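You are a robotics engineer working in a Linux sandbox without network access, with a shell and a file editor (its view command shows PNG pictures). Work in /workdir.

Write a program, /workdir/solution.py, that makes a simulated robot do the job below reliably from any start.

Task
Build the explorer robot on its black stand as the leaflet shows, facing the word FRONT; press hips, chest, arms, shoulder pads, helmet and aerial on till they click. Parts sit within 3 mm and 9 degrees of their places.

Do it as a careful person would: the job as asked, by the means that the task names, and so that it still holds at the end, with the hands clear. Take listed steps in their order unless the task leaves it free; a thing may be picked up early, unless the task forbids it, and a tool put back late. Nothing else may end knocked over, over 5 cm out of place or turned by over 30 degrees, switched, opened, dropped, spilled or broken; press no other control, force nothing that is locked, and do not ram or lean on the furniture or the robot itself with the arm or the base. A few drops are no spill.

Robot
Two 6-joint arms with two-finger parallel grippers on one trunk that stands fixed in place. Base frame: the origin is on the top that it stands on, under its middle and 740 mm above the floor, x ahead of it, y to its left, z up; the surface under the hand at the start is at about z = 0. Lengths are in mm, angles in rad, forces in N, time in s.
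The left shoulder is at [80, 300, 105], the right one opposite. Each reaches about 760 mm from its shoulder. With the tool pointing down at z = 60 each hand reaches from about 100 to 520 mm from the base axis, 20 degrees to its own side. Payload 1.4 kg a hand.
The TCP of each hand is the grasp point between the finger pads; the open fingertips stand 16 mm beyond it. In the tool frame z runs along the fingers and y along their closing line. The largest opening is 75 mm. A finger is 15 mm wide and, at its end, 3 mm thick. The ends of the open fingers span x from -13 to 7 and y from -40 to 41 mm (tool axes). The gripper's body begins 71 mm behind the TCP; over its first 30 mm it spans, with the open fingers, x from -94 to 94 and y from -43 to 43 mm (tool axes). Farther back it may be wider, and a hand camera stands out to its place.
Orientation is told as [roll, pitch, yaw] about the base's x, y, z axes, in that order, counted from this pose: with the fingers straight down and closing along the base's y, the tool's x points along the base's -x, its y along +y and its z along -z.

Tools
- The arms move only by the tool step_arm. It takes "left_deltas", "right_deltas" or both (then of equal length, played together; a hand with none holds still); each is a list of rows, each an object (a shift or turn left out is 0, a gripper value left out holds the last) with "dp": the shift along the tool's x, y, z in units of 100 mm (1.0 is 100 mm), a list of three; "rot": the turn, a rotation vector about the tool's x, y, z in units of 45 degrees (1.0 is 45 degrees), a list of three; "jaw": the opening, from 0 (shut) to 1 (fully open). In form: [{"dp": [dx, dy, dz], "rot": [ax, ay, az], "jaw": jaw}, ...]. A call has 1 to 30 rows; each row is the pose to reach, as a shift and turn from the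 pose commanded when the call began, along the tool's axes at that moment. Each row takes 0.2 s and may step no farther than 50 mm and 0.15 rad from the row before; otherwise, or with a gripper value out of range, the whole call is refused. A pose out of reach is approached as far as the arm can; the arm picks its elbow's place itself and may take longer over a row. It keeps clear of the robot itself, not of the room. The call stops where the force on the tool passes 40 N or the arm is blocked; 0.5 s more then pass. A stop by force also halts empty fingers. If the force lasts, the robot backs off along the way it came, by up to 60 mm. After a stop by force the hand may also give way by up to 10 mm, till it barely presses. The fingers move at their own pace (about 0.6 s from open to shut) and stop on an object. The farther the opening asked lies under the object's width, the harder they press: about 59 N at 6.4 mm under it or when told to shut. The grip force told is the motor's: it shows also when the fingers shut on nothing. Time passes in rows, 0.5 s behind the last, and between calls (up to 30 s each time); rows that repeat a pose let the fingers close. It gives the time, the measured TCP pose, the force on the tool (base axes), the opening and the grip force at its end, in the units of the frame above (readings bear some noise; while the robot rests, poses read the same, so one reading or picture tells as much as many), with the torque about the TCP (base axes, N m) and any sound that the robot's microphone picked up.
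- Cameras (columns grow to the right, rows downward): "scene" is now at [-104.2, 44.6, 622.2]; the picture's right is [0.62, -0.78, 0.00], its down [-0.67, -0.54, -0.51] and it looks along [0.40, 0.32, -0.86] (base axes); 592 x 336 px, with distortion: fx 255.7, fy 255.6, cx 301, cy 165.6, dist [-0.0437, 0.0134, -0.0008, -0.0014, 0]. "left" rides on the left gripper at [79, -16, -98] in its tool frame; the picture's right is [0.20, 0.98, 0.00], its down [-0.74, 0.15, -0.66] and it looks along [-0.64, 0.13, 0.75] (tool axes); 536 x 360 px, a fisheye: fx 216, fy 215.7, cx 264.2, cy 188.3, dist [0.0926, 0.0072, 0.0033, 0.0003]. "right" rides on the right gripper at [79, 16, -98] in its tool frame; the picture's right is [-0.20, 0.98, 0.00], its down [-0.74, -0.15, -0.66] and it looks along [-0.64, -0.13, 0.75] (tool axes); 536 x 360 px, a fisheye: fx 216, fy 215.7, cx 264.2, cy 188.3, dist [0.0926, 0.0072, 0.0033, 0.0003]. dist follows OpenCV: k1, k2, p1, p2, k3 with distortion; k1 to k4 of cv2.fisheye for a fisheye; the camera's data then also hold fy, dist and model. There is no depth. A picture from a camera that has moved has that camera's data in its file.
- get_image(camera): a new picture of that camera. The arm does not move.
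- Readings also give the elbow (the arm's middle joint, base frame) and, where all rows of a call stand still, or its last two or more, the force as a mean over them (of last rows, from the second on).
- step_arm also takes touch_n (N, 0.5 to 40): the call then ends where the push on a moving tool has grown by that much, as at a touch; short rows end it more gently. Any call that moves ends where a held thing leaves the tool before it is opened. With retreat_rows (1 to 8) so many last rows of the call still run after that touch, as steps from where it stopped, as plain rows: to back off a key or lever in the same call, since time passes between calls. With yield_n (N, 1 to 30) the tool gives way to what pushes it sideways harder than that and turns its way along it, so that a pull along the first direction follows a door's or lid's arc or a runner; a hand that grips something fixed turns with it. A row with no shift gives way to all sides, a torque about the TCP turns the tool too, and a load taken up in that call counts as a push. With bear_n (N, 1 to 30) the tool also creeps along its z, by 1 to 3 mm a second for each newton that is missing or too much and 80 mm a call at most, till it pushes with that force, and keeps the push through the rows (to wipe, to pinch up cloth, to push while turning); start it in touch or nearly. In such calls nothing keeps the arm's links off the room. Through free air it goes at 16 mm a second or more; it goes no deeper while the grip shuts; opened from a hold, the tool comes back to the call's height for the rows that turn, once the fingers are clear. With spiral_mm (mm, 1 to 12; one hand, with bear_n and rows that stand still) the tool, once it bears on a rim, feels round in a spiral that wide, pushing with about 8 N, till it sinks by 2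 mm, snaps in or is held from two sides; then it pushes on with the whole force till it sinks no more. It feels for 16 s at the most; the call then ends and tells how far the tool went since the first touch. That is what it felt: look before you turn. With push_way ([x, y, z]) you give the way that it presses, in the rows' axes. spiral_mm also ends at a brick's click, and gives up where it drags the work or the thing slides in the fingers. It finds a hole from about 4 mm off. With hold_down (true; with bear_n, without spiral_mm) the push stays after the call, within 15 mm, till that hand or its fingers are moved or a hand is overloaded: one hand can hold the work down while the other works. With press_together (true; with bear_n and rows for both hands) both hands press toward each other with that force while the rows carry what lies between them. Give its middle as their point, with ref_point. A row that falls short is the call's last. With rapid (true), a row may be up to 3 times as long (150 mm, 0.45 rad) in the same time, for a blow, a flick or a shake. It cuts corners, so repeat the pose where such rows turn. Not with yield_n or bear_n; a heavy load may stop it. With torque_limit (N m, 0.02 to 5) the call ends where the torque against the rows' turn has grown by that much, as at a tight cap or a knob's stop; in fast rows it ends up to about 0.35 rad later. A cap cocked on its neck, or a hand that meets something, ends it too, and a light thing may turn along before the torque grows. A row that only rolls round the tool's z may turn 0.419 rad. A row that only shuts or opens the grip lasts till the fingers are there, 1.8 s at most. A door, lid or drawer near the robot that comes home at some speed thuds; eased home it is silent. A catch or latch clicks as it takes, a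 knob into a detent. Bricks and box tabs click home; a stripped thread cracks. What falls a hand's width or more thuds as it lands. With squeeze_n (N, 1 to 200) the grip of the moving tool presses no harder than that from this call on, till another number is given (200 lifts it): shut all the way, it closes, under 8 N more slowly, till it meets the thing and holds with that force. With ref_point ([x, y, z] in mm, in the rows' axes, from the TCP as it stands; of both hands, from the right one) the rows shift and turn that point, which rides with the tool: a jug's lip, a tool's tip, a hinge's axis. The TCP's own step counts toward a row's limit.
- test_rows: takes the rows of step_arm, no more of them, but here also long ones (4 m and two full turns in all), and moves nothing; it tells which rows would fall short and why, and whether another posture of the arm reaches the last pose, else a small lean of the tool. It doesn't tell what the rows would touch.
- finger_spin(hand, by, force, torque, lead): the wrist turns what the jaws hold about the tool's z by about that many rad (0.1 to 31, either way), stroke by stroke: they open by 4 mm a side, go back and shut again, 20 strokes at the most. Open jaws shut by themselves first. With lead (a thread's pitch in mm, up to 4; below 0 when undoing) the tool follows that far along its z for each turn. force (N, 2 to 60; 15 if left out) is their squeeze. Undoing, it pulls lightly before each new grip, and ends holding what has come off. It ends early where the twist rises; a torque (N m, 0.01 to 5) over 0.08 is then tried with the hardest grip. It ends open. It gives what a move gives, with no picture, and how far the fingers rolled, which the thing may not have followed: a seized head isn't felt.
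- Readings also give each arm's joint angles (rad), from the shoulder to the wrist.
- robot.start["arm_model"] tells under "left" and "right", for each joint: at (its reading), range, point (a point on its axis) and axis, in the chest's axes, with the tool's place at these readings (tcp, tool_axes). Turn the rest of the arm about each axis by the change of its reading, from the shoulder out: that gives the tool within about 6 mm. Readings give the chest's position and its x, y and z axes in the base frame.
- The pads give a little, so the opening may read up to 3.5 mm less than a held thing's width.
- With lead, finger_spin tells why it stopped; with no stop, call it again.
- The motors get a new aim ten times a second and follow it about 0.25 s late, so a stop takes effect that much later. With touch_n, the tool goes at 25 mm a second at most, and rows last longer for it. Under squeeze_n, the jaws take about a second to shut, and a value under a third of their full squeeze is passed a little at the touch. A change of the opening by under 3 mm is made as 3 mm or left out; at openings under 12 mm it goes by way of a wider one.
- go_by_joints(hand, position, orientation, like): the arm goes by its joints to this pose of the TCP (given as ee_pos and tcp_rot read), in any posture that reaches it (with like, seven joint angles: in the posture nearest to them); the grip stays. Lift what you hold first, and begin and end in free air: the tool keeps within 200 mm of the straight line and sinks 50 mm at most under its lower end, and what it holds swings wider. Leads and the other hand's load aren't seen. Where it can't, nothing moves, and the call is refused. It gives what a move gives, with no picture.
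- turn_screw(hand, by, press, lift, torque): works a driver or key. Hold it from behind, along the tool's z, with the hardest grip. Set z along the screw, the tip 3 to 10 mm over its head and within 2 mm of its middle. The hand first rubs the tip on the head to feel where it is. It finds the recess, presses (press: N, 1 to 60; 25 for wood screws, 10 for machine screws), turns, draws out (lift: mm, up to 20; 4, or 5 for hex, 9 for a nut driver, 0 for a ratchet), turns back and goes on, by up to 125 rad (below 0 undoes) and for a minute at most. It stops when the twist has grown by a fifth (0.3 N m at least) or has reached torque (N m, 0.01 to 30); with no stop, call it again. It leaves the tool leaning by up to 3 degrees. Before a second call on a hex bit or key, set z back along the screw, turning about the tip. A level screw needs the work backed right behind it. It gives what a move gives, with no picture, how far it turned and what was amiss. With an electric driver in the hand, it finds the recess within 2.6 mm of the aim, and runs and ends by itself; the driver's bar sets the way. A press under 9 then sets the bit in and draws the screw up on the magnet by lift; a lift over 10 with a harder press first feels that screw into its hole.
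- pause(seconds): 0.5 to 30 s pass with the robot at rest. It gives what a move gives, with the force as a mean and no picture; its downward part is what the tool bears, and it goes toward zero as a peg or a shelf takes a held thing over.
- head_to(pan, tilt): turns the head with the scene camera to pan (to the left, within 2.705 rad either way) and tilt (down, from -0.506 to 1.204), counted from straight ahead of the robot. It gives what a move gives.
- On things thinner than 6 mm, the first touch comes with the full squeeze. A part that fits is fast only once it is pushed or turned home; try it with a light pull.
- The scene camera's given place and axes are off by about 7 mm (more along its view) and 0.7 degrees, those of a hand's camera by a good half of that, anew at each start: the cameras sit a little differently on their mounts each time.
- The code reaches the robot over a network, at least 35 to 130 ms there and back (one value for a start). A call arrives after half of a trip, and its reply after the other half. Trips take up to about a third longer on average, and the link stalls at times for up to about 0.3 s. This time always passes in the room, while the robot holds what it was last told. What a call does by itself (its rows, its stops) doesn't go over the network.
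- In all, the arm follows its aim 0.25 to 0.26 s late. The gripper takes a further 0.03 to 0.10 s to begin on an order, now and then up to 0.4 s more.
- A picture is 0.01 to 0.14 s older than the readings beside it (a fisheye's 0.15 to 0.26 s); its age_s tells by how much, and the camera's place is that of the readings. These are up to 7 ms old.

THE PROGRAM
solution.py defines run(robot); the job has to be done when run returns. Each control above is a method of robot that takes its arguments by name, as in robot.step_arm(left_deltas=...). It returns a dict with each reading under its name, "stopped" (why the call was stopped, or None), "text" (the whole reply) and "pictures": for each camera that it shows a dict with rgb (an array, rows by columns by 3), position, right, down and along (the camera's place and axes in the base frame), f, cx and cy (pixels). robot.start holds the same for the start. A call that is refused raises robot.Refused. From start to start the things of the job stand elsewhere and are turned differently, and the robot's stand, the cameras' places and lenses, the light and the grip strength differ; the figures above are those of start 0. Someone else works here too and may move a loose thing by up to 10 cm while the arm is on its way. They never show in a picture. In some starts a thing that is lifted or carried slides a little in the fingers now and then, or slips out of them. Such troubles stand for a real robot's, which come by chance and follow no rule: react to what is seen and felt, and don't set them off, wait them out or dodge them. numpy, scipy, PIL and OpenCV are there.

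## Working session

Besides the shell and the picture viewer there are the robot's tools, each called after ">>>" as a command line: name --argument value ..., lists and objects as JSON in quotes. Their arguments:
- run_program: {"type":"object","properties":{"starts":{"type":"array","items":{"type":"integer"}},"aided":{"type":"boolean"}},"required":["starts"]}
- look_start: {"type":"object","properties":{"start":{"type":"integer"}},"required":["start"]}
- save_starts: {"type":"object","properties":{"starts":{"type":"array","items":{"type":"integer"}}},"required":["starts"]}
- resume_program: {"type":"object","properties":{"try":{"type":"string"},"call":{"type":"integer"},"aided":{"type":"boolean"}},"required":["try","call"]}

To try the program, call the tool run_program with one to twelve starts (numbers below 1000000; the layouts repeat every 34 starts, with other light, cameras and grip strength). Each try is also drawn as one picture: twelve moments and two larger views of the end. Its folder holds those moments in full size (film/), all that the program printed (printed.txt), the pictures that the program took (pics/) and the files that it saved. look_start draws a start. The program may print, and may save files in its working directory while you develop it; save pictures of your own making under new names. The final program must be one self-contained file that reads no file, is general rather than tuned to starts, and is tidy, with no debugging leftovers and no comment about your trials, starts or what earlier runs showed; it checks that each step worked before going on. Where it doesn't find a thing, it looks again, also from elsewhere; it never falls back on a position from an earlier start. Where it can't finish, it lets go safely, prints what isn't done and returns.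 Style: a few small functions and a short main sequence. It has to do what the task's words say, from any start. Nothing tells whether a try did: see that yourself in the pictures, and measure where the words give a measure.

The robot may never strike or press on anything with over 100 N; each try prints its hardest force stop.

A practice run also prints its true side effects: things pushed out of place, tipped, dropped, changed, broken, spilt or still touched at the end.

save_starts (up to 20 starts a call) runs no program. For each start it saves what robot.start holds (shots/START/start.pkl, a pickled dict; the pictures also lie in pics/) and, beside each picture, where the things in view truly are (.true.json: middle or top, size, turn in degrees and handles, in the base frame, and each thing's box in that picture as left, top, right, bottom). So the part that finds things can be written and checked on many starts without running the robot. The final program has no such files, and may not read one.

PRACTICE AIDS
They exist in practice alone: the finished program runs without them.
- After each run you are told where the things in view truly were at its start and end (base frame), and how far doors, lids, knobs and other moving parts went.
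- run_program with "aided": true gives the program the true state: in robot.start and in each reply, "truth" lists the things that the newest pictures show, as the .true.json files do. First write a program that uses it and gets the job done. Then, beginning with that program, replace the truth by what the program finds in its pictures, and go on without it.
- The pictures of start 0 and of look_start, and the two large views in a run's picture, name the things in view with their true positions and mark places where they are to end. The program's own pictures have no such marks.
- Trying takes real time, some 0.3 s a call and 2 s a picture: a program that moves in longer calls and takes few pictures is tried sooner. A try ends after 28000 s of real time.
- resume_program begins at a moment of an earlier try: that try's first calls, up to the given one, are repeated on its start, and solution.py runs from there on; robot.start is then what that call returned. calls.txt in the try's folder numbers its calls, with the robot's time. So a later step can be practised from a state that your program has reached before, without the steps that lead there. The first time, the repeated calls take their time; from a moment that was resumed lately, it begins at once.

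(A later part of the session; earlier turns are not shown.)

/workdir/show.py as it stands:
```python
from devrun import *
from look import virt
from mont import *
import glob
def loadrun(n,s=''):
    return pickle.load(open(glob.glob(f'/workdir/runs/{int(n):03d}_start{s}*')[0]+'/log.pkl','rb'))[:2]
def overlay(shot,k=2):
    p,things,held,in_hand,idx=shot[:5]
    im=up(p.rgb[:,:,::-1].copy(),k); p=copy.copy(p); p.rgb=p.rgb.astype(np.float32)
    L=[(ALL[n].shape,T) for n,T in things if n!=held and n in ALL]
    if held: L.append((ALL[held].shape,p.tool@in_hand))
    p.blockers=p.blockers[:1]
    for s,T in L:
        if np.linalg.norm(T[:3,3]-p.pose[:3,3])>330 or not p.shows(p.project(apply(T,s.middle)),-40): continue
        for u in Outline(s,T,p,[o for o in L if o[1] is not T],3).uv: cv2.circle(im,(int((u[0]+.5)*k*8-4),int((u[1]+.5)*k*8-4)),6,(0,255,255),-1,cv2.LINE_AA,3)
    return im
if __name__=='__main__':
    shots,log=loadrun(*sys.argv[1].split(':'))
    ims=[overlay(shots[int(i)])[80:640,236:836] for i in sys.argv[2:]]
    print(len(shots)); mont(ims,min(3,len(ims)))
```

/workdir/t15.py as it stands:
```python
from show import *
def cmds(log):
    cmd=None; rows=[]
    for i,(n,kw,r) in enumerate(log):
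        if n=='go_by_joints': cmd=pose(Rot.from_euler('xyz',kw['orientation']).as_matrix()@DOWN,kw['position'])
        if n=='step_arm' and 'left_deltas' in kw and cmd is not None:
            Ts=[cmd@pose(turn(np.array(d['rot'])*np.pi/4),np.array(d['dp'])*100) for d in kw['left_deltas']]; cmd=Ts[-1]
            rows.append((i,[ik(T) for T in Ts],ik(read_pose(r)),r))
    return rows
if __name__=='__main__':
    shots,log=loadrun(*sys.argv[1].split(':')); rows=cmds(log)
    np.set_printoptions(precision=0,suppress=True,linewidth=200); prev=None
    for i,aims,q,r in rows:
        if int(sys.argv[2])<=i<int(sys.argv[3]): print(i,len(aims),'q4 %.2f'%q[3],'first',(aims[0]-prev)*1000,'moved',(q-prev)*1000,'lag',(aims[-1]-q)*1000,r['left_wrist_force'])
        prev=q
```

```bash
cd /workdir; cat parts.py plan.py planner.py
```

```text
from fit import *

MAT_TOP, RACK_FLOOR = .3, 4.0
SLANT = [unit(X + Y), unit(X - Y)]

class Kind:
    """A sort of part: its shape, and where it can be gripped as (point, closing axis, width, drawback)."""

    def __init__(self, name, solids, grips=(), turns=1, mouth=0, lean=0):
        self.name, self.shape, self.grips, self.turns = name, Shape(*solids), grips, turns
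        self.mouth, self.round = np.array([0, 0, mouth]), turns > 4
        self.lean = moved(np.eye(4), np.r_[0, 0, 0, 0, lean, 0], self.mouth)
        self.spins = [pose(rz(2 * np.pi * k / turns)) for k in range(turns)]
        self.paints = np.setdiff1d(self.shape.paint, [HOLE])

    @cached_property
    def inside(self):
        """Points that fill the part."""
        points = np.random.default_rng(0).uniform(self.shape.low, self.shape.high, (20000, 3))
        return points[self.shape.gap(np.eye(4), points) < 0]

    @cached_property
    def rests(self):
        """The poses in which it can lie on the table, each with how far it may tip from there."""
        shape, found = self.shape, []
        centre = self.inside.mean(0) * ([0, 0, 1] if self.round else 1)
        for normal in ConvexHull(shape.points).equations[:, :3]:
            R = Rot.align_vectors([-Z], [normal])[0].as_matrix()
            points = (shape.points - centre) @ R.T
            height = -points[:, 2].min()
            foot = ConvexHull(points[points[:, 2] < .4 - height, :2], qhull_options="QJ")
            lean = -foot.equations[:, 2].max() / height
            if lean > .02:
                found.append((-lean, len(found), pose(R, (0, 0, height) - R @ centre * Z)))
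        rests = []
        for lean, _, T in sorted(found):
            if all(T[2, :3] @ S[:3, :3] @ U[2, :3] < .965 for U, _ in rests for S in self.spins):
                rests.append((T, -lean))
        return rests

class Thing:
    def __init__(self, kind, T):
        self.kind, self.shape, self.pose = kind, kind.shape, T

    @property
    def middle(self):
        return apply(self.pose, self.shape.middle)

    @property
    def upright(self):
        return self.pose[2, 2] > .97

    @property
    def freedom(self):
        """How firmly a fit is held to the thing's pose: one that lies, or stands in a hole, may lean."""
        return STANDING if self.upright and self.pose[2, 3] < 2 else LEANING

def socket(z, width):
    return "hole", block(z, z + .05, width, width)

def bore(z, width, **at):
    return "hole", rod(z, z + .05, width, **at)

def arm_kind(name, s):
    x = s * 18.2
    return Kind(name, [("white", block(63, 75, 17, 16.6, x=s * .5)), ("white", block(18, 75, 18, 18, 1.4, x=x)),
                       ("white", block(0, 18, 20, 45, 3.3, x=x, y=-11.5)), ("grey", block(0, 22, 20, 20, 2.6, x=x, y=-44)),
                       socket(75, 7.9), bore(22, 8.6, x=x, y=-44)],
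                [((s * 6, 0, 68), Y, 18, 0), ((x, 0, 62), Y, 18, 1), ((s * 9.6, 0, 69), X, 35, 1), ((x, 0, 40), Y, 18, 4)], mouth=63, lean=-s * .06)

BOOT = Kind("boot", [("purple", block(0, 8.8, 28, 44, 3, y=-4) + ring(16, 24, 26, 2.5, y=1)),
                     ("grey", block(0, 4.8, 22, 9.3, 2, y=-29.4) + ring(8.8, 22, 3.2, 1.5, y=-27.8)), socket(16, 10.3)],
            [((0, 0, 7), X, 28, 0), ((0, -8, 6), Y, 52, 8)])
KNEE = [(s * w / 2, y, z) for z, w, out in ((24, 9, -15), (33, 17.5, -20.6), (43.6, 12.4, -15.7)) for y in (out, -11.5) for s in (-1, 1)]
SHIN = Kind("shin", [("white", ring(0, 28, 29, 4) + ring(15.5, 28, 31, 4, y=1) + ring(44, 22.3, 23.4, 3.2)), ("purple", KNEE), socket(44, 10.3)],
            [((0, 0, 14), X, 28, 0), ((0, 1, 12), Y, 31, 6)])
THIGH = Kind("thigh", [("grey", ring(0, 22, 22, 4) + ring(18, 26, 26, 4) + ring(36, 22, 22, 4)), socket(36, 10.3)],
             [((0, 0, 18), X, 26, 0), ((0, 0, 18), Y, 26, 0)], 4)
HIPS = Kind("hips", [("white", block(0, 12, 68, 28, 4) + ring(20, 58.5, 26.4, 4)), ("white", peg(20, 50, 11.6, 2.5)),
                     ("orange", block(2, 16.5, 15.6, 6, y=-14.6))],
            [((0, -1.8, 10), Y, 31.6, 0), ((0, 0, 33), X, 11.6, 1), ((0, 0, 33), Y, 11.6, 1)])
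WAIST = Kind("waist", [("black", ring(0, 30, 22, 4) + ring(8, 34, 26, 4) + ring(16, 30, 22, 4)), socket(16, 12.3)],
             [((0, 0, 8), X, 34, 0), ((0, 0, 8), Y, 26, 0)], 2)
CHEST = Kind("chest", [("purple", ring(0, 45.5, 30, 4) + ring(26, 60, 36, 5, y=-1) + ring(46, 56, 30, 5)), ("grey", peg(46, 58, 9.6, 2.4)),
                       ("white", block(20, 35.5, 23.5, 6, y=-18.1)), ("grey", block(6, 12, 24, 28, y=30)), ("grey", peg(12, 24.5, 7.2, 2.5, y=32.3))]
             + [("grey", solid) for s in (-1, 1) for solid in (block(14, 30, 19, 20, x=s * 36.8), peg(30, 53.7, 7.1, 2.4, x=s * 39))],
             [((0, -2, 30), Y, 38, 0), ((0, 0, 53), X, 9.6, 3), ((0, 0, 53), Y, 9.6, 3), ((38, 0, 24), Y, 20, 6), ((-38, 0, 24), Y, 20, 6)])
RIGHT_ARM, LEFT_ARM = arm_kind("right arm", -1), arm_kind("left arm", 1)
PAD = Kind("shoulder pad", [("orange", block(0, 10, 20, 28, 3) + ring(16, 14.3, 18.5, 3))], [((0, 0, 7), X, 20, 0), ((0, 0, 7), Y, 28, 0)], 2)
BACKPACK = Kind("backpack", [("grey", block(0, 22, 59, 24, 4)), bore(22, 16.8, x=18), bore(22, 16.8, x=-18)],
                [((0, 0, 14), X, 59, 0), ((0, 0, 14), Y, 24, 0), ((0, 6, 16), X, 59, 1), ((0, -6, 16), X, 59, 1)], 2)
TANK = Kind("tank", [("blue", disc(0, 13.5) + rod(1.3, 36.2, 16) + disc(42.2, 9.2)), ("grey", rod(42.2, 46, 5))], [((0, 0, 32), X, 16, 0)], 24)
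HELMET = Kind("helmet", [("white", ring(0, 24.3, 24.3, 4.3) + block(8, 23, 32, 30, 4.7) + ring(30, 22.4, 22.4, 4.4)), ("white", peg(30, 38.4, 6.1, 2)),
                         ("visor", block(11.2, 20, 22, 5, y=-14.6))],
              [((0, 0, 15), X, 32, 0), ((0, -1, 15), Y, 32, 0)] + [((0, 0, 15), axis, 37.2, 4) for axis in SLANT])
RODS = [[(s * x, y, z) for x, z in ((8.2, 7.6), (5.6, 10), (23.9, 24.8), (21.3, 27.4)) for y in (-2.1, 2.1)] for s in (-1, 1)]
AERIAL = Kind("aerial", [("orange", block(0, 13.6, 16, 16, 2))] + [("orange", solid) for solid in RODS],
              [((0, 0, 8), Y, 16, 0), ((0, 0, 14.5), Y, 16, 1)], 2)
FLAG = Kind("flag", [("grey", rod(0, 88, 8)), ("green", [(x, y, z) for y in (-.5, .5) for x, z in ((4, 63), (4, 86), (32, 74.5))])],
            [((0, 0, 48), rz(a) @ X, 8, 0) for a in np.radians(range(0, 180, 15))])
LANTERN = Kind("lantern", [("black", rod(0, 26.7, 7.8)), ("yellow", rod(26.7, 44, 14)), ("yellow", disc(44, 14) + rod(52.4, 57, 22))],
               [((0, 0, 36), X, 14, 1), ((0, 0, 55), X, 22, 0)], 24)
STAND = Kind("stand", [("black", ring(0, 132, 96, 17, y=-4) + ring(16, 124.4, 88.4, 15, y=-4))] + [("grey", peg(16, 124.2, 9.5, 3, x=x)) for x in (-21, 21)])
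LEAFLET = Kind("leaflet", [("white", [(x, y, z) for x in (-210, 210) for y, z in ((-96, 0), (96, 0), (50, 265), (45, 265))])])
RACK = Kind("rack", [("black", block(0, 20, 28, 96, 3)), bore(20, 9.4, y=32), bore(20, 9.4, y=-32)], turns=2)

# The leaflet's steps: the part's kind, the step that carries it (None: the stand), its seat on that,
# how far above the seat it begins to engage, and whether it clicks.
STEPS = [(BOOT, None, (-21, 0, 16), 108, False), (BOOT, None, (21, 0, 16), 108, False),
         (SHIN, None, (-21, 0, 32), 92, False), (SHIN, None, (21, 0, 32), 92, False),
         (THIGH, None, (-21, 0, 76), 48, False), (THIGH, None, (21, 0, 76), 48, False),
         (HIPS, None, (0, 0, 112), 12, True), (WAIST, 6, (0, 0, 20), 30, False), (CHEST, 6, (0, 0, 36), 14, True),
         (RIGHT_ARM, 8, (-39, 0, -33), 23.7, True), (LEFT_ARM, 8, (39, 0, -33), 23.7, True),
         (PAD, 8, (-39, 0, 42), 11.7, True), (PAD, 8, (39, 0, 42), 11.7, True),
         (BACKPACK, 8, (0, 32.3, 12), 12.5, False), (TANK, 13, (-18, 0, 8), 14, False), (TANK, 13, (18, 0, 8), 14, False),
         (HELMET, 8, (0, 0, 46), 12, True), (AERIAL, 16, (0, 0, 30), 8.4, True),
         (FLAG, 9, (-18.2, -44, 6), 16, False), (LANTERN, 10, (18.2, -44, 6), 16, False)]
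from arm import *


def distance(a, A, b, B, far):
    """The gap between two shapes, told up to far."""
    if np.linalg.norm(apply(A, a.middle) - apply(B, b.middle)) > a.radius + b.radius + far:
        return far
    for one, T, two, U in ((a, A, b, B), (b, B, a, A)):
        dots = apply(inv(U) @ T, one.dots)
        dots = dots[((dots > two.low - far) & (dots < two.high + far)).all(1)]
        if len(dots):
            far = min(far, two.gap(np.eye(4), dots).min())
    return far

def clearance(arm, q, width, obstacles, held=None, far=8.0, floor=0.0):
    """How near the arm at these joint angles, and what it holds (shape, pose in the tool), come to the table and the obstacles."""
    T = arm.tool(q)
    joints = apply(arm.cal.trunk(), chain(q)[1])
    links = np.vstack([np.linspace(joints[2], joints[3], 8), joints[4]])
    bodies = [(gripper(round(width)), T), (WRIST, T)] + ([(held[0], T @ held[1])] if held else [])
    gap = min(far, *[apply(U, shape.points)[:, 2].min() + floor for shape, U in bodies])
    for other, V in obstacles:
        if other is not BODY and np.linalg.norm(links - apply(V, other.middle), axis=1).min() < other.radius + 45 + far:
            gap = min(gap, other.gap(V, links).min() - 45)
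        for shape, U in bodies:
            gap = min(gap, distance(shape, U, other, V, max(gap, 0)))
        if gap < 0:
            break
    return gap

def route(arm, goal, width, obstacles, held=None):
    """Corners of a free way in joint space from where the arm is to goal, or None."""
    ends = [(arm.tool(q), clearance(arm, q, width, obstacles, held, 20)) for q in (arm.q, goal)]

    def free(a, b):
        n = int(np.abs(b - a) @ [500, 500, 400, 250, 200, 120] / 25) + 1
        for k in np.random.default_rng(0).permutation(n) + .5:
            q = a + (b - a) * k / n
            need = min([20] + [gap - 3 + .15 * np.linalg.norm(difference(arm.tool(q), T) * [1, 1, 1, 100, 100, 100]) for T, gap in ends])
            if clearance(arm, q, width, obstacles, held, need + .1) < need:
                return False
        return True

    rng = np.random.default_rng(1)
    for attempt in range(60):
        height = (0, 90, 130, 180, 240, 300, 360)[attempt] if attempt < 7 else rng.uniform(100, 380)
        way = [arm.q, raised(arm.q, height), raised(goal, height), goal]
        if attempt >= 7:
            via = (way[1] + way[2]) / 2 + rng.normal(0, .25, 6)
            way = [arm.q] + way[1:2] * rng.integers(2) + [np.clip(via, LIMITS[:, 0] + .1, LIMITS[:, 1] - .1)] + way[2:3] * rng.integers(2) + [goal]
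        if all(free(a, b) for a, b in zip(way, way[1:])):
            for k in (len(way) - 2, 1):
                if 0 < k < len(way) - 1 and free(way[k - 1], way[k + 1]):
                    del way[k]
            return way[1:]

class Grasp:
    """The tool's pose in a part's frame."""

    def __init__(self, kind, G, width, drawback):
        self.kind, self.G, self.width, self.drawback = kind, G, width, drawback

    @cached_property
    def fits(self):
        """Whether the hand keeps clear of the rest of the part."""
        near = lambda shape: distance(shape, self.G, self.kind.shape, np.eye(4), 5)
        return near(gripper(round(self.width + 1))) > -.2 and near(gripper(round(self.width + 10))) > 2.5 and near(WRIST) > 4

@lru_cache(None)
def grasps(kind):
    found = []
    for point, axis, width, drawback in kind.grips:
        for y in (axis, -axis)[:1 if kind.round else 2]:
            for lean in np.radians(range(0, 360, 4)):
                z = Rot.from_rotvec(y * lean).apply([0, 0, -1])
                for depth, cost in ((3, 0), (8, 1), (12, 5)):
                    G = pose(np.array([np.cross(y, z), y, z]).T, point - z * depth)
                    rise = max(0, 2.5 - apply(G, gripper(20).points[:16])[:, 2].min())
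                    found.append(Grasp(kind, lifted(G, rise), width, drawback + cost + rise / 5))
    return found

def comfort(arm, poses):
    """How awkward each of these tool poses is for the arm and its camera."""
    q, up = ik(inv(arm.cal.trunk()) @ poses) - arm.cal.x[:6], poses[:, 2]
    lowest = (up[:, :3] @ np.vstack([gripper(20).points[:16], WRIST.points[:8]]).T).min(1) + up[:, 3]
    lean, room = np.degrees(np.arctan2(-up[:, 0], -up[:, 2])), margin(q)
    cost = ((lean - 30) / 20) ** 2 + 6 * np.abs(up[:, 1]) + 3 * np.maximum(0, 1 - room / .3) + 3 * np.maximum(0, 2 - q[:, 2] / .4)
    cost += np.maximum(0, 55 - up @ LENS[:, 3]) / 10
    for T in arm.shunned:
        cost += 4 * np.exp(-(((poses - T) * [6, 6, 6, .03]) ** 2).sum((1, 2)) / 4)
    return np.where((room > .06) & (q[:, 2] > .41) & (lowest > 1) & (up[:, 2] < -.2) & (np.abs(up[:, 1]) < .5) & (up[:, 0] < .8), cost, np.inf)

def way_out(arm, T, width, obstacles, need, length=40):
    """A pose to which the open hand can draw back straight from T, or None."""
    back = -T[:3, 2]
    for way in (back, unit(back + [0, 0, 1]), np.array([0, 0, 1.]), unit(back * [1, 1, .2])):
        end = pose(p=way * length) @ T
        path = [arm.joints(U) for U in between(T, end, 14)]
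        if all(margin(q) > .04 and q[2] > .33 and clearance(arm, q, width, obstacles, far=need + .1) > need for q in path):
            return end
from bench import *

Plan = namedtuple("Plan", "cost first last width opening before ending goal")

def cheapest_chain(costs):
    """Costs are by pose (the start, the end, then any places on the table) and grasp. Gives the cost of the best way
    from start to end, and its pairs of pose and grasp. If there are places, it leads over one to three of them."""
    to_go, layers, ways = costs[1], [], []
    for _ in range(3 if len(costs) > 2 else 1):
        if len(costs) > 2:
            leaving = costs[2:] + to_go
            arriving = costs[2:] + leaving.min(1)[:, None] + 10
            layers.insert(0, (arriving.argmin(0), leaving.argmin(1)))
            to_go = arriving.min(0)
        k = (costs[0] + to_go).argmin()
        total, way = costs[0, k] + to_go[k], [(0, k)]
        for place_of, grasp_from in layers:
            n = place_of[k]
            way += [(n + 2, k), (n + 2, grasp_from[n])]
            k = grasp_from[n]
        ways.append((total, way + [(1, k)]))
    return min(ways)

class Planner(Bench):
    """Chooses grasps, and places on the table where a part can be gripped anew."""

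    def access(self, thing, at, G, width):
        """How the open hand gets at a thing that stands at a pose: cost, opening and the pose that it comes from."""
        others, T = self.obstacles(thing), at @ G
        q = self.arm.joints(T)
        for extra, need, cost in ((26, 5, 0), (16, 3, 1), (10, 1.5, 4)):
            opening = min(width + extra, OPEN)
            if margin(q) > .04 and clearance(self.arm, q, opening, others, floor=need - 1, far=need + .1) > need:
                before = way_out(self.arm, T, opening, others + [(thing.shape, at)], 1.4)
                if before is not None:
                    return cost, opening, before

    def release(self, thing, seat, G, width):
        """How far above its seat a part held thus has to be let go: cost and height."""
        others = self.obstacles(thing)
        free = lambda h: clearance(self.arm, self.arm.joints(seat.at(h) @ G), width + 8, others, far=6)
        poses = [seat.at() @ G, seat.at(seat.entry + 20) @ G, seat.at(seat.entry + 20) @ seat.kind.lean @ G]
        if comfort(self.arm, np.array(poses)).max() == np.inf or free(seat.entry) < 2:
            return None
        for height in range(0, 1 if seat.click else min(53, int(seat.entry) - 6), 4):
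            gap = free(height)
            if gap > (4 if height > 8 else 1.5) and way_out(self.arm, seat.at(height) @ G, width + 8, others, 1.4) is not None:
                return height / 15 + (6 - gap), height

    def choose(self, thing, end, finish, limit, places=()):
        """The first move of the best way that brings a thing to the pose end, where finish(G, width) has to agree to the grasp."""
        holds, spins, poses = grasps(thing.kind), thing.kind.spins, [thing.pose, end, *places]
        plain = np.array([g.G for g in holds])
        costs = np.array([[comfort(self.arm, T @ S @ plain) for S in spins] for T in poses], np.float32)
        costs += [g.drawback / 2 for g in holds]
        costs[1] *= 2 if places else 1
        least, found = costs.min(1), {}
        while len(found) < 4000:
            total, way = cheapest_chain(least)
            way = [(n, costs[n, :, k].argmin(), k) for n, k in way]
            unchecked = [link for link in way[-1:] + way if link not in found]
            if total > limit:
                return None
            if not unchecked:
                (_, i, k), (n, j, _) = way[:2]
                return Plan(total, spins[i] @ plain[k], spins[j] @ plain[k], holds[k].width, *found[way[0]][1:], found[way[1]][1], poses[n])
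            n, i, k = link = unchecked[0]
            G, width = spins[i] @ plain[k], holds[k].width
            found[link] = holds[k].fits and (finish(G, width) if n == 1 else self.access(thing, poses[n], G, width))
            costs[link if holds[k].fits else (..., k)] += found[link][0] - (1 if places else .2) if found[link] else np.inf
            least[:, k] = costs[:, :, k].min(1)

    def plan_mount(self, thing, seat, limit=50):
        return self.choose(thing, seat.at(seat.entry), lambda G, width: self.release(thing, seat, G, width), limit)

    def plan_move(self, thing, goal, limit=50):
        return self.choose(thing, goal, lambda G, width: self.access(thing, goal, G, width), limit)

    def plan_regrasp(self, thing, limit=120):
        """The move to a place on the table from which the thing will be easier to mount."""
        later, places = self.imagined(self.turn_of(thing), thing), self.places(thing)
        seat = later.seat()
        return places and self.choose(thing, seat.at(seat.entry), lambda G, width: later.release(thing, seat, G, width), limit, places)

    def spots(self, thing):
        """A few free places in front of the arm, the roomiest and handiest first."""
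        trunk, found, spots = self.arm.cal.trunk(), [], []
        for radius, azimuth in itertools.product(range(170, 460, 35), range(-45, 44, 8)):
            p = np.r_[apply(trunk, about_base(azimuth, radius, 0, 0)[:3, 3])[:2], MAT_TOP]
            column = p + [[0, 0, z] for z in (5, 30, 60, 120, 160)]
            room = min(shape.gap(T, column).min() for shape, T in self.obstacles(thing)) - thing.shape.radius
            if room > 8:
                found.append((min(room, 60) / 15 - abs(radius - 270) / 60 - abs(azimuth) / 20, tuple(p)))
        for _, spot in sorted(found, reverse=True):
            if all(np.linalg.norm(np.subtract(spot, other)) > 60 for other in spots):
                spots.append(spot)
        return spots[:4]

    def places(self, thing):
        """Poses in which the thing could be set down; one that stands is kept standing."""
        kind, spots = thing.kind, self.spots(thing)
        rests = [T for T, lean in kind.rests if (lean > .15 if T[2, 2] > .99 else lean > .11 and not thing.upright)][:8]
        return [pose(rz(yaw), spot) @ pose(p=-apply(T, kind.shape.middle) * [1, 1, 0]) @ T for spot in spots for T in rests
                for yaw in np.radians(np.arange(0, 360 / (kind.turns if T[2, 2] > .99 else 1), 20))]

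    def imagined(self, steps, thing, alone=False):
        """The bench as it will be when so many steps are done; if alone, without loose parts but this thing."""
        twin = copy.copy(self)
        twin.things, twin.built = list(self.things), list(self.built)
        while len(twin.built) < steps:
            part = Thing(twin.seat().kind, twin.seat().at())
            used = [t for t in twin.loose() if t.kind is part.kind and t is not thing][:1]
            twin.things = [t for t in twin.things if t not in used] + [part]
            twin.built.append(part)
        twin.things = [t for t in twin.things if not alone or t is thing or t not in twin.loose()]
        return twin

    def turn_of(self, thing):
        return next(k for k in range(len(self.built), len(STEPS)) if STEPS[k][0] is thing.kind)

    def bearing(self, point):
        """Azimuth (degrees) and distance of a point from the arm's base."""
        x, y, _ = apply(inv(self.arm.cal.trunk()), point) - BASE
        return np.degrees(np.arctan2(y, x)), np.hypot(x, y)

    def radius(self, thing):
        return self.bearing(thing.middle)[1]

    def way_to(self, thing, limit=14):
        """A grasp that lifts the thing, or else a pinch that draws it nearer."""
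        return self.choose(thing, thing.pose, lambda G, width: (0, 0), limit) or (self.radius(thing) > 450 and self.pinch(thing, limit))

    def pinches(self, thing):
        """Tool poses, up to the very end of the arm's reach, that catch some of a thing between the fingertips."""
        x, y, _ = thing.middle - apply(self.arm.cal.trunk(), BASE)
        filling, found = apply(thing.pose, thing.kind.inside), []
        for slant, lean, twist, height in itertools.product((0, -7, 7, -14, 14), range(44, 68, 3), range(0, -36, -5), range(8, 34, 3)):
            R = tool(np.degrees(np.arctan2(y, x)) + slant, lean) @ rz(np.radians(twist))
            poses = np.array([pose(R, thing.middle * [1, 1, 0] + height * Z - R @ [1, 0, 14.7])] * 17)
            poses[:, :3, 3] += np.outer(range(10, -24, -2), unit(R[:, 2] * [1, 1, 0]))
            for T in poses[ik(inv(self.arm.cal.trunk()) @ poses)[:, 2] - self.arm.cal.x[2] > .38][:1]:
                local = apply(inv(T), filling)
                caught = local[(np.abs(local[:, 0]) < 4.5) & (np.abs(local[:, 2] - 3) < 10)]
                if len(caught) > 30:
                    low, high = np.percentile(caught, [3, 97], axis=0)
                    cost = max(0, 15 - (high - low)[2]) + 12 * abs(R[2, 1]) + max(0, 8 - (high - low)[0]) + abs(slant) / 14
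                    found.append((cost, T @ pose(p=Y * (low + high)[1] / 2), (high - low)[1]))
        return sorted(found, key=lambda option: option[0])

    def pinch(self, thing, limit):
        """The best free pinch; the plan's last pose is where the tool draws the thing to."""
        arm = self.arm
        free = lambda q, opening, others, need: margin(q) > .05 and clearance(arm, q, opening, others, far=need + .1, floor=need - 2) > need
        for cost, T, width in self.pinches(thing):
            if cost < limit and width < OPEN - 20 and free(arm.joints(T), width + 20, self.obstacles(), 2):
                way = between(T, pose(p=-140 * unit(T[:3, 2] * [1, 1, 0])) @ T, 14.1)
                way = list(itertools.takewhile(lambda U: free(arm.joints(lifted(U, 2)), width + 20, self.obstacles(thing), 4), way))
                before = way_out(arm, T, width + 20, self.obstacles(), 2)
                if before is not None and len(way) > 4:
                    return Plan(cost, inv(thing.pose) @ T, inv(thing.pose) @ way[-2], width, width + 20, before, None, None)

    def blocker(self, thing):
        """The nearest loose part that keeps the hand from a thing."""
        plan = self.imagined(len(self.built), thing, True).way_to(thing, 25)
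        poses = [thing.pose @ plan.first, thing.pose @ plan.last, plan.before] if plan else []
        blockers = [t for t in self.loose() if t is not thing
                    and any(clearance(self.arm, self.arm.joints(T), plan.opening, [(t.shape, t.pose)], floor=20) < 6 for T in poses)]
        return min(blockers, key=self.radius, default=None)
```

```bash
cd /workdir; cat bench.py devrun.py scene.py
```

```text
from plan import *

def note(*words):
    print(*[np.round(w, 2) if isinstance(w, (float, np.ndarray)) else w for w in words])

def about_base(azimuth, radius, z, pitch, twist=0, roll=0):
    return pose(tool(azimuth, pitch, roll) @ rz(np.radians(twist)), rz(np.radians(azimuth)) @ [radius, 0, 0] + [60, 300, z])

# Tool poses about the arm's base from which its camera sees the whole work area.
SURVEY = np.array([(8, 290, 185, 14, 0, 0), (-12, 250, 185, 12, 10, 0), (-38, 240, 185, 12, -10, 8), (-62, 300, 170, 10, 15, -8),
                   (-72, 190, 140, 0, 0, 0), (-45, 140, 130, 0, -20, 0), (-5, 150, 135, 0, -30, 10), (28, 250, 180, 12, -25, 0),
                   (34, 400, 180, 20, -30, -10), (22, 480, 195, 34, 0, 0), (6, 440, 200, 30, 15, 8), (-20, 360, 205, 22, 45, 0)])

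class Seat:
    """A part's place on the thing that takes it."""

    def __init__(self, kind, support, offset, entry, click, facing):
        self.kind, self.support, self.offset, self.entry, self.click, self.facing = kind, support, offset, entry, click, facing

    def at(self, height=0.0):
        """The part's pose so high above its place; within the play of its peg it faces as the stand does."""
        T = self.support.pose @ pose(p=self.offset)
        return lifted(T @ pose(rz(np.clip(difference(self.facing.pose, T)[5], -.07, .07))), height)

    def height_of(self, thing):
        """How high above this place a thing is that has started on its peg or in its hole; else None."""
        x, y, z = apply(inv(self.at()) @ thing.pose, self.kind.mouth) - self.kind.mouth
        return z if thing.kind is self.kind and thing.upright and np.hypot(x, y) < 5 and -15 < z < self.entry - 3 else None

class Bench:
    """What stands where, and the arm's ways between it."""

    def __init__(self, robot):
        self.arm, self.dice = Arm(robot), np.random.default_rng(0)
        self.things, self.built, self.held, self.in_hand, self.stale = [], [], None, None, False

    def all(self, kind):
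        return [t for t in self.things if t.kind is kind]

    def loose(self):
        return [t for t in self.things if t.kind.grips and t not in self.built and t is not self.held]

    def seat(self):
        """The place of the next part."""
        kind, support, *fit = STEPS[len(self.built)]
        stand = self.all(STAND)[0]
        return Seat(kind, stand if support is None else self.built[support], *fit, stand)

    def obstacles(self, *but):
        return [(t.shape, t.pose) for t in self.things if t not in but and t is not self.held] + [(BODY, self.arm.cal.trunk())]

    def near(self, thing, pics):
        return in_the_way(self.obstacles(thing), thing.shape, thing.pose, pics)

    def travel(self, T, opening=None):
        arm = self.arm
        arm.fix = np.eye(4)
        goal = arm.joints(T)
        load = self.held and (self.held.shape, self.in_hand)
        way = route(arm, goal, max(arm.width, opening or 0), self.obstacles(), load) if margin(goal) > 0 else None
        if way is None:
            raise Trouble("no free way")
        path = []
        for a, b in zip([arm.q] + way, way):
            n = int(np.abs(b - a) @ [500, 500, 400, 250, 200, 120] / 45) + 1
            path += [a + (b - a) * k / n for k in range(1, n + 1)]
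        arm.follow(path, opening)

    def look(self):
        """A picture; where it shows bare table in a thing's place, the bench is marked for a new survey."""
        pic = self.arm.look()
        for thing in self.loose():
            uv, _, _, area = pixels_over(pic, thing.shape, thing.pose, 200)
            if len(uv) * area > 200 and np.median(likeness(sample(pic.tints, uv)[:, None], np.array([MAT, WOOD]), 1).max(1)) > .6:
                note("  gone?", thing.kind.name, len(uv) * area)
                self.stale = True
        return pic

    def first_survey(self):
        arm, pics = self.arm, []
        arm.follow([raised(arm.q, height) for height in (140, 160, 180)], rest=0)
        for k, place in enumerate(SURVEY):
            arm.follow([ik(about_base(*place))], (50, 25, 8, 35, 75)[k % 5])
            pics.append(arm.snap())
        self.take_stock(arm.calibrate(pics), False)

    def survey(self, pics):
        """Looks over the work area again, from other places than before, adding to these pictures."""
        arm = self.arm
        nearer = lambda place: np.linalg.norm(about_base(*place)[:3, 3] - arm.tool()[:3, 3])
        for place in np.roll(SURVEY, -np.argmin([nearer(place) for place in SURVEY]), 0):
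            for _ in range(12):
                T = arm.cal.trunk() @ about_base(*place + self.dice.uniform(-1, 1, 6) * [10, 50, 25, 8, 25, 10])
                q = arm.joints(T)
                if margin(q) > .05 and clearance(arm, q, OPEN, self.obstacles(), far=31) > 30:
                    self.travel(T, self.dice.choice([5, 40, OPEN]))
                    pics.append(arm.look())
                    break
        self.take_stock(pics, True)

    def take_stock(self, pics, fallen, doubted=None):
        """Keeps the things that the pictures still show in their places, and looks for all others."""
        self.stale = False
        body = [(BODY, self.arm.cal.trunk())]
        scene = Scene(pics, body + [(t.shape, t.pose) for t in self.built])
        was, self.things = self.things, list(self.built)
        for thing in was:
            if thing not in self.built and (thing.kind is LEAFLET or thing not in (doubted or was) or scene.confirms(thing, was)):
                self.things.append(scene.add(thing))
        if not self.all(STAND):
            self.things += scene.find([STAND], 80, 6)
        if self.all(STAND) and not self.all(LEAFLET):
            self.things += scene.find_leaflet(self.all(STAND)[0])
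        if fallen and self.all(STAND) and (seat := self.seat()).kind in self.missing():
            self.things += scene.find_among(seat.kind, [seat.at(height) for height in np.arange(0, seat.entry, 3)])
        self.things += scene.find([kind for kind in self.missing() if kind not in (STAND, LEAFLET, FLAG, LANTERN)])
        for rack, kind in itertools.product(self.all(RACK), {FLAG, LANTERN} & set(self.missing())):
            self.things += scene.find_among(kind, [rack.pose @ pose(rz(yaw), (0, y, RACK_FLOOR)) for y in (-32, 32)
                                                   for yaw in np.radians(np.arange(0, 360 / kind.turns, 15))])
        if fallen:
            self.things += scene.find([kind for kind in self.missing() if kind.grips], 16, 12, True)
        for thing in set(self.loose()) - set(was) if self.all(STAND) else ():
            if thing.upright:
                period = 2 * np.pi / thing.kind.turns
                thing.pose = thing.pose @ pose(rz(period * np.rint(difference(self.all(STAND)[0].pose, thing.pose)[5] / period)))
        note("found", len(self.things), "missing", [kind.name for kind in self.missing()])

    def missing(self):
        kinds = [STAND, LEAFLET, RACK] + [step[0] for step in STEPS]
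        for thing in self.things:
            kinds.remove(thing.kind)
        return kinds
import sys, os, json, pickle, time, traceback
sys.path.insert(0,'/workdir')
from job import *
np.set_printoptions(precision=2,suppress=True,linewidth=200)
KINDS={'purple boot':BOOT,'white shin':SHIN,'grey thigh':THIGH,'black waist':WAIST,'blue air tank':TANK,'grey backpack':BACKPACK,'flag':FLAG,'yellow lantern':LANTERN,
 'white hip block':HIPS,'purple chest':CHEST,'orange shoulder pad':PAD,'white helmet':HELMET,'orange aerial':AERIAL,'figure stand':STAND}
LEAF=LEAFLET
def from_truth(n):
    out=[]
    for t in json.load(open(f'/workdir/runs/007_start{n}/truth.json')):
        k=KINDS.get(t['name'])
        if t['name']=='white arm': k=LEFT_ARM if t['centre'][0]<330 else RIGHT_ARM
        yaw=t['yaw']
        if k is None and t['name']!='leaflet': continue
        if t['name']=='leaflet': k=LEAF; yaw=t['yaw']
        R=rz(np.radians(yaw)); T=pose(R,np.array(t['centre'])-R@k.shape.middle); T[2,3]=t['foot_top_z'][0]+.3
        out.append(Thing(k,T))
        if k is LANTERN: out.append(Thing(RACK,pose(R,[*(np.array(t['centre'])+R@[0,32,0])[:2],0])))
    return out
class Logger:
    def __init__(s,robot): s.r=robot; s.start=robot.start; s.log=[]
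    def __getattr__(s,name):
        f=getattr(s.r,name)
        def g(**kw):
            r=f(**kw); s.log.append((name,kw,{k:v for k,v in r.items() if k!='pictures'})); return r
        return g
ALL={k.name:k for k in list(globals().values()) if isinstance(k,Kind)}
class Pk(pickle.Pickler):
    def persistent_id(s,o):
        if isinstance(o,Kind): return ('k',o.name)
        if isinstance(o,Shape):
            for k in ALL.values():
                if k.shape is o: return ('s',k.name)
        if isinstance(o,Logger): return ('r',0)
class Un(pickle.Unpickler):
    def persistent_load(s,i): return s.robot if i[0]=='r' else ALL[i[1]] if i[0]=='k' else ALL[i[1]].shape
SHOTS=[]; CUR={}
_look=Arm.look
def logged(self):
    job=CUR['job']; p=_look(self); c=copy.copy(p); c.rgb=p.rgb.astype(np.uint8); c.tints=None
    SHOTS.append((c,[(t.kind.name,t.pose.copy()) for t in job.things],job.held and job.held.kind.name,job.in_hand,len(job.arm.robot.log))); return p
Arm.look=logged
def save_state(job,step):
    Pk(open(f'state{step}.pkl','wb')).dump(job); print('%d %s (call %d)'%(step,STEPS[step][0].name,len(job.arm.robot.log)+CUR.get('base',0)))
def resume(robot,run,step,base):
    start=os.getcwd().split('_')[-1]
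    u=Un(open(f'/workdir/runs/{run:03d}_{start}/state{step}.pkl','rb')); u.robot=Logger(robot); job=CUR['job']=u.load(); CUR['base']=base; return job
def setup(robot):
    job=CUR['job']=Job(Logger(robot))
    job.first_survey()
    return job
def gauge(job,truth):
    t=next(t for t in truth if t['name']=='figure stand'); R=rz(np.radians(t['yaw'])); T=pose(R,np.array(t['centre'])-R@STAND.shape.middle); T[2,3]=MAT_TOP
    return T@inv(job.all(STAND)[0].pose)
def drive(robot,first=0,last=20,res=None):
    go(resume(robot,*res) if res else setup(robot),first,last)
def go(job,first,last):
    try:
        for step in range(first,last):
            save_state(job,step)
            if not job.complete(step): break
    except Exception: traceback.print_exc(file=sys.stdout)
    finish(job); print(' '*1500)
def finish(job):
    pickle.dump((SHOTS,job.arm.robot.log),open('log.pkl','wb'))
from parts import *


def pixels_over(pic, shape, T, most=np.inf):
    """The pixels (about most of them at the most) that a shape covers: place, distance, face, and the area that each stands for."""
    corners = pic.project(apply(T, shape.dots))
    low, high = np.maximum(corners.min(0), 0), np.minimum(corners.max(0), np.array(pic.rgb.shape[1::-1]) - 1)
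    step = max(1, np.sqrt(np.maximum(high - low, 0).prod() / most))
    uv = np.stack(np.meshgrid(*[np.arange(np.ceil(a), b, step) for a, b in zip(low, high)]), -1).reshape(-1, 2)
    reach, face = shape.cast(T, pic.pose[:3, 3], pic.rays(uv) @ pic.pose[:3, :3].T)
    hit = reach < np.inf
    return uv[hit], reach[hit], face[hit], step ** 2

class View:
    """A picture with what is known in it: for each pixel how far off the known thing is, and how well it or the table explains the tint."""

    def __init__(self, pic, known):
        self.pic = pic
        self.explained = np.maximum(likeness(pic.tints, MAT, 1), likeness(pic.tints, WOOD, 1))
        y, x = np.indices(self.explained.shape)
        self.depth = np.where(np.hypot(x - pic.centre[0], y - pic.centre[1]) > 1.2 * pic.focal[0], 0, 1e4).astype(np.float32)
        self.depth[[0, -1]] = self.depth[:, [0, -1]] = 0
        for shape, T in [*pic.blockers, *known]:
            self.cover(shape, T)

    def cover(self, shape, T):
        uv, reach, face, _ = pixels_over(self.pic, shape, T)
        x, y = uv.astype(int).T
        front = reach < self.depth[y, x]
        x, y, face = x[front], y[front], face[front]
        self.explained[y, x] = likeness(self.pic.tints[y, x], shape.paint[face], shape.planes[face, :3] @ T[2, :3])
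        depth = np.full_like(self.depth, 1e4)
        depth[y, x] = reach[front]
        self.depth = np.minimum(self.depth, cv2.erode(depth, np.ones((5, 5), np.uint8)))

    def index(self, uv):
        return tuple(np.clip(np.rint(uv[..., k]).astype(int), 0, self.depth.shape[1 - k] - 1) for k in (1, 0))

    def sees(self, points):
        """Whether nothing known hides the points, and their pixels."""
        at = self.index(self.pic.project(points))
        return self.depth[at] > np.linalg.norm(points - self.pic.pose[:3, 3], axis=-1), at

    def gain(self, shape, T, shifts=np.zeros((1, 3)), most=300):
        """For each shift of a shape: how many pixels' worth it explains that nothing else does, and how many of its pixels show."""
        uv, reach, face, area = pixels_over(self.pic, shape, T, most)
        middle = apply(T, shape.middle)
        at = self.index(uv + (self.pic.project(middle + shifts) - self.pic.project(middle))[:, None])
        shown = (self.depth[at] > reach) * area
        like = likeness(self.pic.tints[at], shape.paint[face], shape.planes[face, :3] @ T[2, :3])
        return np.array([(shown * (like - self.explained[at])).sum(1), shown.sum(1)])

def slid(shape, T, views, span, steps=6, most=300):
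    """The level shift of T, within span, that explains the views best: gain and pose."""
    shifts = np.array([(x, y, 0) for x in range(-steps, steps + 1) for y in range(-steps, steps + 1)]) * span / steps
    gain = sum(view.gain(shape, T, shifts, most)[0] for view in views)
    return gain.max(), pose(p=shifts[gain.argmax()]) @ T

def spun(T, angle, pivot):
    return moved(T, np.r_[0, 0, 0, 0, 0, angle], pivot)

def match(kinds, place, views, known, span, fallen):
    """The thing of one of these kinds that best explains the views about a place, and how well its pixels and edges agree."""
    rough = []
    for kind in kinds:
        for rest, _ in kind.rests if fallen else [(np.eye(4), 1)]:
            foot = apply(rest, kind.shape.dots)
            foot = foot[foot[:, 2] < 10].mean(0) * [1, 1, 0]
            tries = [slid(kind.shape, pose(rz(yaw), [*place[:2], MAT_TOP]) @ pose(p=-foot) @ rest, views[:4], span, 5, 200)
                     for yaw in np.radians(np.arange(0, 360 / (kind.turns if rest[2, 2] > .99 else 1), 18))]
            rough += [(gain, T, kind) for k, (gain, T) in enumerate(tries) if gain >= max(tries[k - 1][0], tries[k + 1 - len(tries)][0])]
    fine = []
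    for gain, T, kind in sorted(rough, key=lambda r: -r[0])[:5]:
        if gain > max(r[0] for r in rough) * .7 > 0:
            thing = Thing(kind, T)
            fine.append((*settle(thing, views, known, span / 4), len(fine), thing))
    if not fine:
        return None, 0
    thing = max(fine)[-1]
    return thing, settle_any_way(thing, views, known, 3)

def settle_any_way(thing, views, known, span):
    """Like settle, but also tries the quarter turns that would make the thing look different. Gives how well the best agrees."""
    count = 4 // min(thing.kind.turns, 4) if thing.upright else 1
    twins = [Thing(thing.kind, thing.pose @ pose(rz(k * np.pi / 2))) for k in range(count)]
    fits = np.array([settle(twin, views, known, span) for twin in twins])
    best = (fits[:, 0] * np.r_[1.02, np.ones(count - 1)]).argmax()
    thing.pose = twins[best].pose
    return fits[best, 1]

def settle(thing, views, known, span):
    """Fits a thing that stands about where it is thought to. Gives its gain, and how well its pixels and edges agree."""
    shape, pics = thing.shape, [view.pic for view in views]
    T = max([slid(shape, spun(thing.pose, a, thing.middle), views, span, 4) for a in (-.14, 0, .14)], key=lambda r: r[0])[1]
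    others = in_the_way(known, shape, T, pics)
    thing.pose, share, _ = refine(shape, search(shape, T, pics, LEVEL, (4, 4, .2), others, steps=4), pics, thing.freedom, others)
    gain, area = sum(view.gain(shape, thing.pose, most=1500)[:, 0] for view in views)
    return gain * (share + .3), gain / (area + 1) * share

def in_the_way(known, shape, T, pics):
    """Those of the known shapes that may hide this one in the pictures."""
    way = np.vstack([np.linspace(pic.pose[:3, 3], apply(T, shape.middle), 20) for pic in pics])
    return [(other, U) for other, U in known if other is not BODY and other.gap(U, way).min() < shape.radius]

class Scene:
    """Finds things in a set of posed pictures, one after the other, at the spots where no picture shows the table."""
    CELL = 3.0

    def __init__(self, pics, known):
        self.known = list(known)
        self.views = [View(pic, known) for pic in pics]
        x, y = np.meshgrid(np.arange(0, 860, self.CELL), np.arange(-210, 860, self.CELL))
        self.cells = np.dstack([x, y, np.full_like(x, 6)])

    def add(self, thing):
        self.known.append((thing.shape, thing.pose))
        for view in self.views:
            view.cover(thing.shape, thing.pose)
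        return thing

    def unexplained(self):
        """For each cell, how sure the pictures are that something unknown stands there."""
        sights = [(view, *view.sees(self.cells)) for view in self.views]
        filled = np.min([np.where(shown, 1 - view.explained[at], 1) for view, shown, at in sights], 0)
        return filled * (sum(shown for _, shown, _ in sights) > (len(sights) > 3))

    def spots(self, size, count):
        """The middles of unexplained patches of about this size, the clearest first."""
        known, untried = None, np.hypot(*(self.cells[..., :2] - [60, 300]).T).T < 800
        for _ in range(count):
            if known != len(self.known):
                known, filled = len(self.known), self.unexplained()
                clear = cv2.GaussianBlur(filled, (0, 0), size / 5 / self.CELL) - 1.5 * cv2.GaussianBlur(filled, (0, 0), (size + 25) / self.CELL)
            if (clear * untried).max() < .15:
                return
            place = self.cells.reshape(-1, 3)[(clear * untried).argmax()]
            yield place
            if known == len(self.known):
                untried &= np.linalg.norm(self.cells - place, axis=-1) > 25

    def views_of(self, place):
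        around = place + np.array([[0, 0, 0], [12, 0, 10], [-12, 0, 10], [0, 12, 10], [0, -12, 10]])
        worth = [view.sees(around)[0].mean() ** 2 / np.linalg.norm(view.pic.pose[:3, 3] - place) for view in self.views]
        return [self.views[k] for k in np.argsort(worth)[:-7:-1] if worth[k] > 0]

    def confirms(self, thing, things):
        """Whether the thing still stands about where it did; its pose is measured anew."""
        twin, views = Thing(thing.kind, thing.pose), self.views_of(thing.middle)
        others = [(t.shape, t.pose) for t in things if t is not thing]
        quality = settle(twin, views, others, 5)[1] if views else 1
        if DEBUG: print('    confirm', thing.kind.name, round(quality, 3))
        if quality > .07:
            thing.pose = twin.pose
        return quality > .07

    def find(self, kinds, size=22, tries=60, fallen=False):
        """Looks for one thing for each kind in the list; gives those that it finds."""
        missing, found, doubtful = list(kinds), [], []
        for place in self.spots(size, tries if kinds else 0):
            views = self.views_of(place)
            tints = np.vstack([view.pic.tints[view.sees(place + [[0, 0, 0], [0, 0, 8]])[1]] for view in views])[:, None]
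            likely = [kind for kind in dict.fromkeys(missing) if likeness(tints, kind.paints).max(1).mean() > .2]
            thing, quality = match(likely, place, views, self.known, size, fallen)
            if DEBUG: print('   ', place[:2], len(views), len(likely), thing and thing.kind.name, round(quality, 3))
            if quality > .09:
                missing.remove(thing.kind); found.append(self.add(thing))
            elif quality > .05:
                doubtful.append((thing, views))
            if not missing:
                return found
        for thing, views in doubtful:
            if thing.kind in missing and len(views) > min(2, len(self.views) - 1) and settle(thing, views, self.known, 4)[1] > .065:
                missing.remove(thing.kind); found.append(self.add(thing))
        return found

    def find_among(self, kind, poses):
        """Looks for a thing that can only have about one of these poses."""
        views = self.views_of(np.mean([apply(T, kind.shape.middle) for T in poses], 0))
        thing = Thing(kind, max(poses, key=lambda T: slid(kind.shape, T, views, 2, 1, 600)[0]) if views else None)
        quality = settle(thing, views, self.known, 1)[1] if views else 0
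        if DEBUG: print('   ', kind.name, round(quality, 3))
        return [self.add(thing)] if quality > .06 else []

    def find_leaflet(self, stand):
        """The leaflet stands behind the stand: its foot is the straight edge of a wide unexplained patch."""
        filled = self.unexplained().astype(np.float32)
        inside = [(x, -84, 0) for x in range(-200, 201, 20)]
        outside = [(x, -108, 0) for x in range(-220, 221, 20)] + [(x, y, 0) for x in (-228, 228) for y in (-92, -86)] * 2
        shifts = np.array([(x, y, 0) for x in range(-200, 201, 6) for y in range(140, 380, 5)])
        best = []
        for turn_by in np.radians(range(-16, 17, 2)):
            at = lambda points: apply(stand.pose, shifts[:, None] + np.array(points) @ rz(turn_by).T)[..., :2]
            level = lambda points: sample(filled, (at(points) - self.cells[0, 0, :2]) / self.CELL).mean(1)
            score = level(inside) - level(outside)
            best.append((score.max(), turn_by, tuple(shifts[score.argmax()])))
        score, turn_by, shift = max(best)
        pics, T = [view.pic for view in self.views], stand.pose @ pose(rz(turn_by), shift)
        for span in (24, 8):
            T = search(LEAFLET.shape, T, pics, LEVEL @ np.kron(np.eye(2), T[:3, :3].T), (span, span / 2, span / 600), [(stand.shape, stand.pose)])
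        T, share, _ = refine(LEAFLET.shape, T, pics, STANDING, [(stand.shape, stand.pose)])
        if DEBUG: print('leaflet', score, share)
        return [self.add(Thing(LEAFLET, T))] if score > .5 else []
DEBUG = False
```

```bash
cd /workdir; cat t34.py t39.py pr.sh ed.py; ls runs; python t34.py 21 0 2; python t34.py 25 2
```

```text
from t15 import *
# all sounds with context
for s in sys.argv[2:]:
    shots,log=loadrun(sys.argv[1],s)
    for i,(n,kw,r) in enumerate(log):
        if r.get('heard'): print(s,i,r['heard'],np.round(r['left_wrist_force'],1),'|',[l for l in r['text'].split('\n') if 'eard' in l or 'ound' in l][:2])
from show import *
shots,log=loadrun(*sys.argv[1].split(':'))
names=sys.argv[2].split(',')
for rng in sys.argv[3:]:
  a,b=map(int,rng.split('-')); last=None
  for i,(n,kw,r) in enumerate(log):
    if a<=i<=b and r.get('truth'):
        s=' | '.join('%s %s %s y%d t%d'%(t['name'].split()[-1],[int(v) for v in t['centre'][:2]],[int(v) for v in t['foot_top_z']],t['yaw'],t['tilt']) for t in r['truth'] if any(k in t['name'] for k in names))
        if s!=last or r.get('heard'): print(i,n[:4],len(kw.get('left_deltas',[])),r.get('left_wrist_force') or '',r.get('heard') or '',s)
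        last=s
#!/bin/bash
# compact print of a run's log: pr.sh RUN [from-regex] [start] [to-regex]
f=$(ls -d /workdir/runs/$(printf %03d $1)_start${3}*|head -1)/printed.txt
sed -n "/${2:-.}/,/${4:-NEVER}/p" $f | sed 's/  */ /g; s/\[ /[/g; s/ \]/]/g; s/\(\[[^]]*\]\)/\1/g; s/\([0-9]\.[0-9]\)[0-9]\{2,\}/\1/g' | python3 -c "
import sys,re
for l in sys.stdin:
    l=re.sub(r'\[([^\]\']*)\]',lambda m:'['+' '.join(('%.1f'%float(x)).replace('-0.0','0').replace('.0','') for x in m.group(1).split())+']' if re.fullmatch(r'[-0-9. e]*',m.group(1)) else m.group(0),l.rstrip())
    if l: print(l[:170])"
def sub(path, old, new, count=1):
    s=open(path).read()
    assert s.count(old)>=1, (path, old[:60], 'not found')
    assert count!=1 or s.count(old)==1, (path, old[:60], s.count(old))
    open(path,'w').write(s.replace(old,new))
002_start1
003_start0
004_start0
005_start0
006_start1
007_start0
007_start1
007_start2
007_start3
007_start4
007_start5
007_start6
007_start7
008_start0
009_start0
010_start0
011_start0
012_start0
012_start2
013_start0
013_start2
014_start0
015_start2
016_start3
017_start3
018_start7
019_start0
019_start1
019_start2
019_start3
019_start4
019_start5
019_start6
019_start7
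020_start0
020_start2
020_start3
020_start4
021_start0
021_start2
021_start3
021_start4
022_start0
023_start0
024_start0
025_start2
026_start0
027_start2
028_start2
029_start2
030_start2
0 199 snap [ 3.8  0.7 23.4] | ['heard: snap']
0 281 snap [ 2.4 -0.4 21.9] | ['heard: snap']
0 309 snap, pop [ 1.8  0.  17.6] | ['heard: snap, pop']
0 310 snap [-0.1 -0.8  2.9] | ['heard: snap']
0 447 snap [ 1.4 -0.2 19.9] | ['heard: snap']
0 481 snap, pop, snap [-0.2 -2.  34.8] | ['heard: snap, pop, snap']
2 227 snap [ 3.8  0.  23. ] | ['heard: snap']
2 304 snap [ 2.6 -0.8 20. ] | ['heard: snap']
2 354 snap, pop [ 0.   0.8 17.9] | ['heard: snap, pop']
2 356 snap [-0.8  0.2 -0.9] | ['heard: snap']
2 442 snap [ 1.5 -0.1 18.1] | ['heard: snap']
2 324 snap, pop [-1.7 -1.2 17.3] | ['heard: snap, pop']
2 348 snap [ 3.9  3.3 18. ] | ['heard: snap']
2 452 snap [-1.1 -3.3 17.2] | ['heard: snap']
2 628 snap [ 0.4  0.6 18.3] | ['heard: snap']
2 682 snap [-0.1  0.3 16.6] | ['heard: snap']
```

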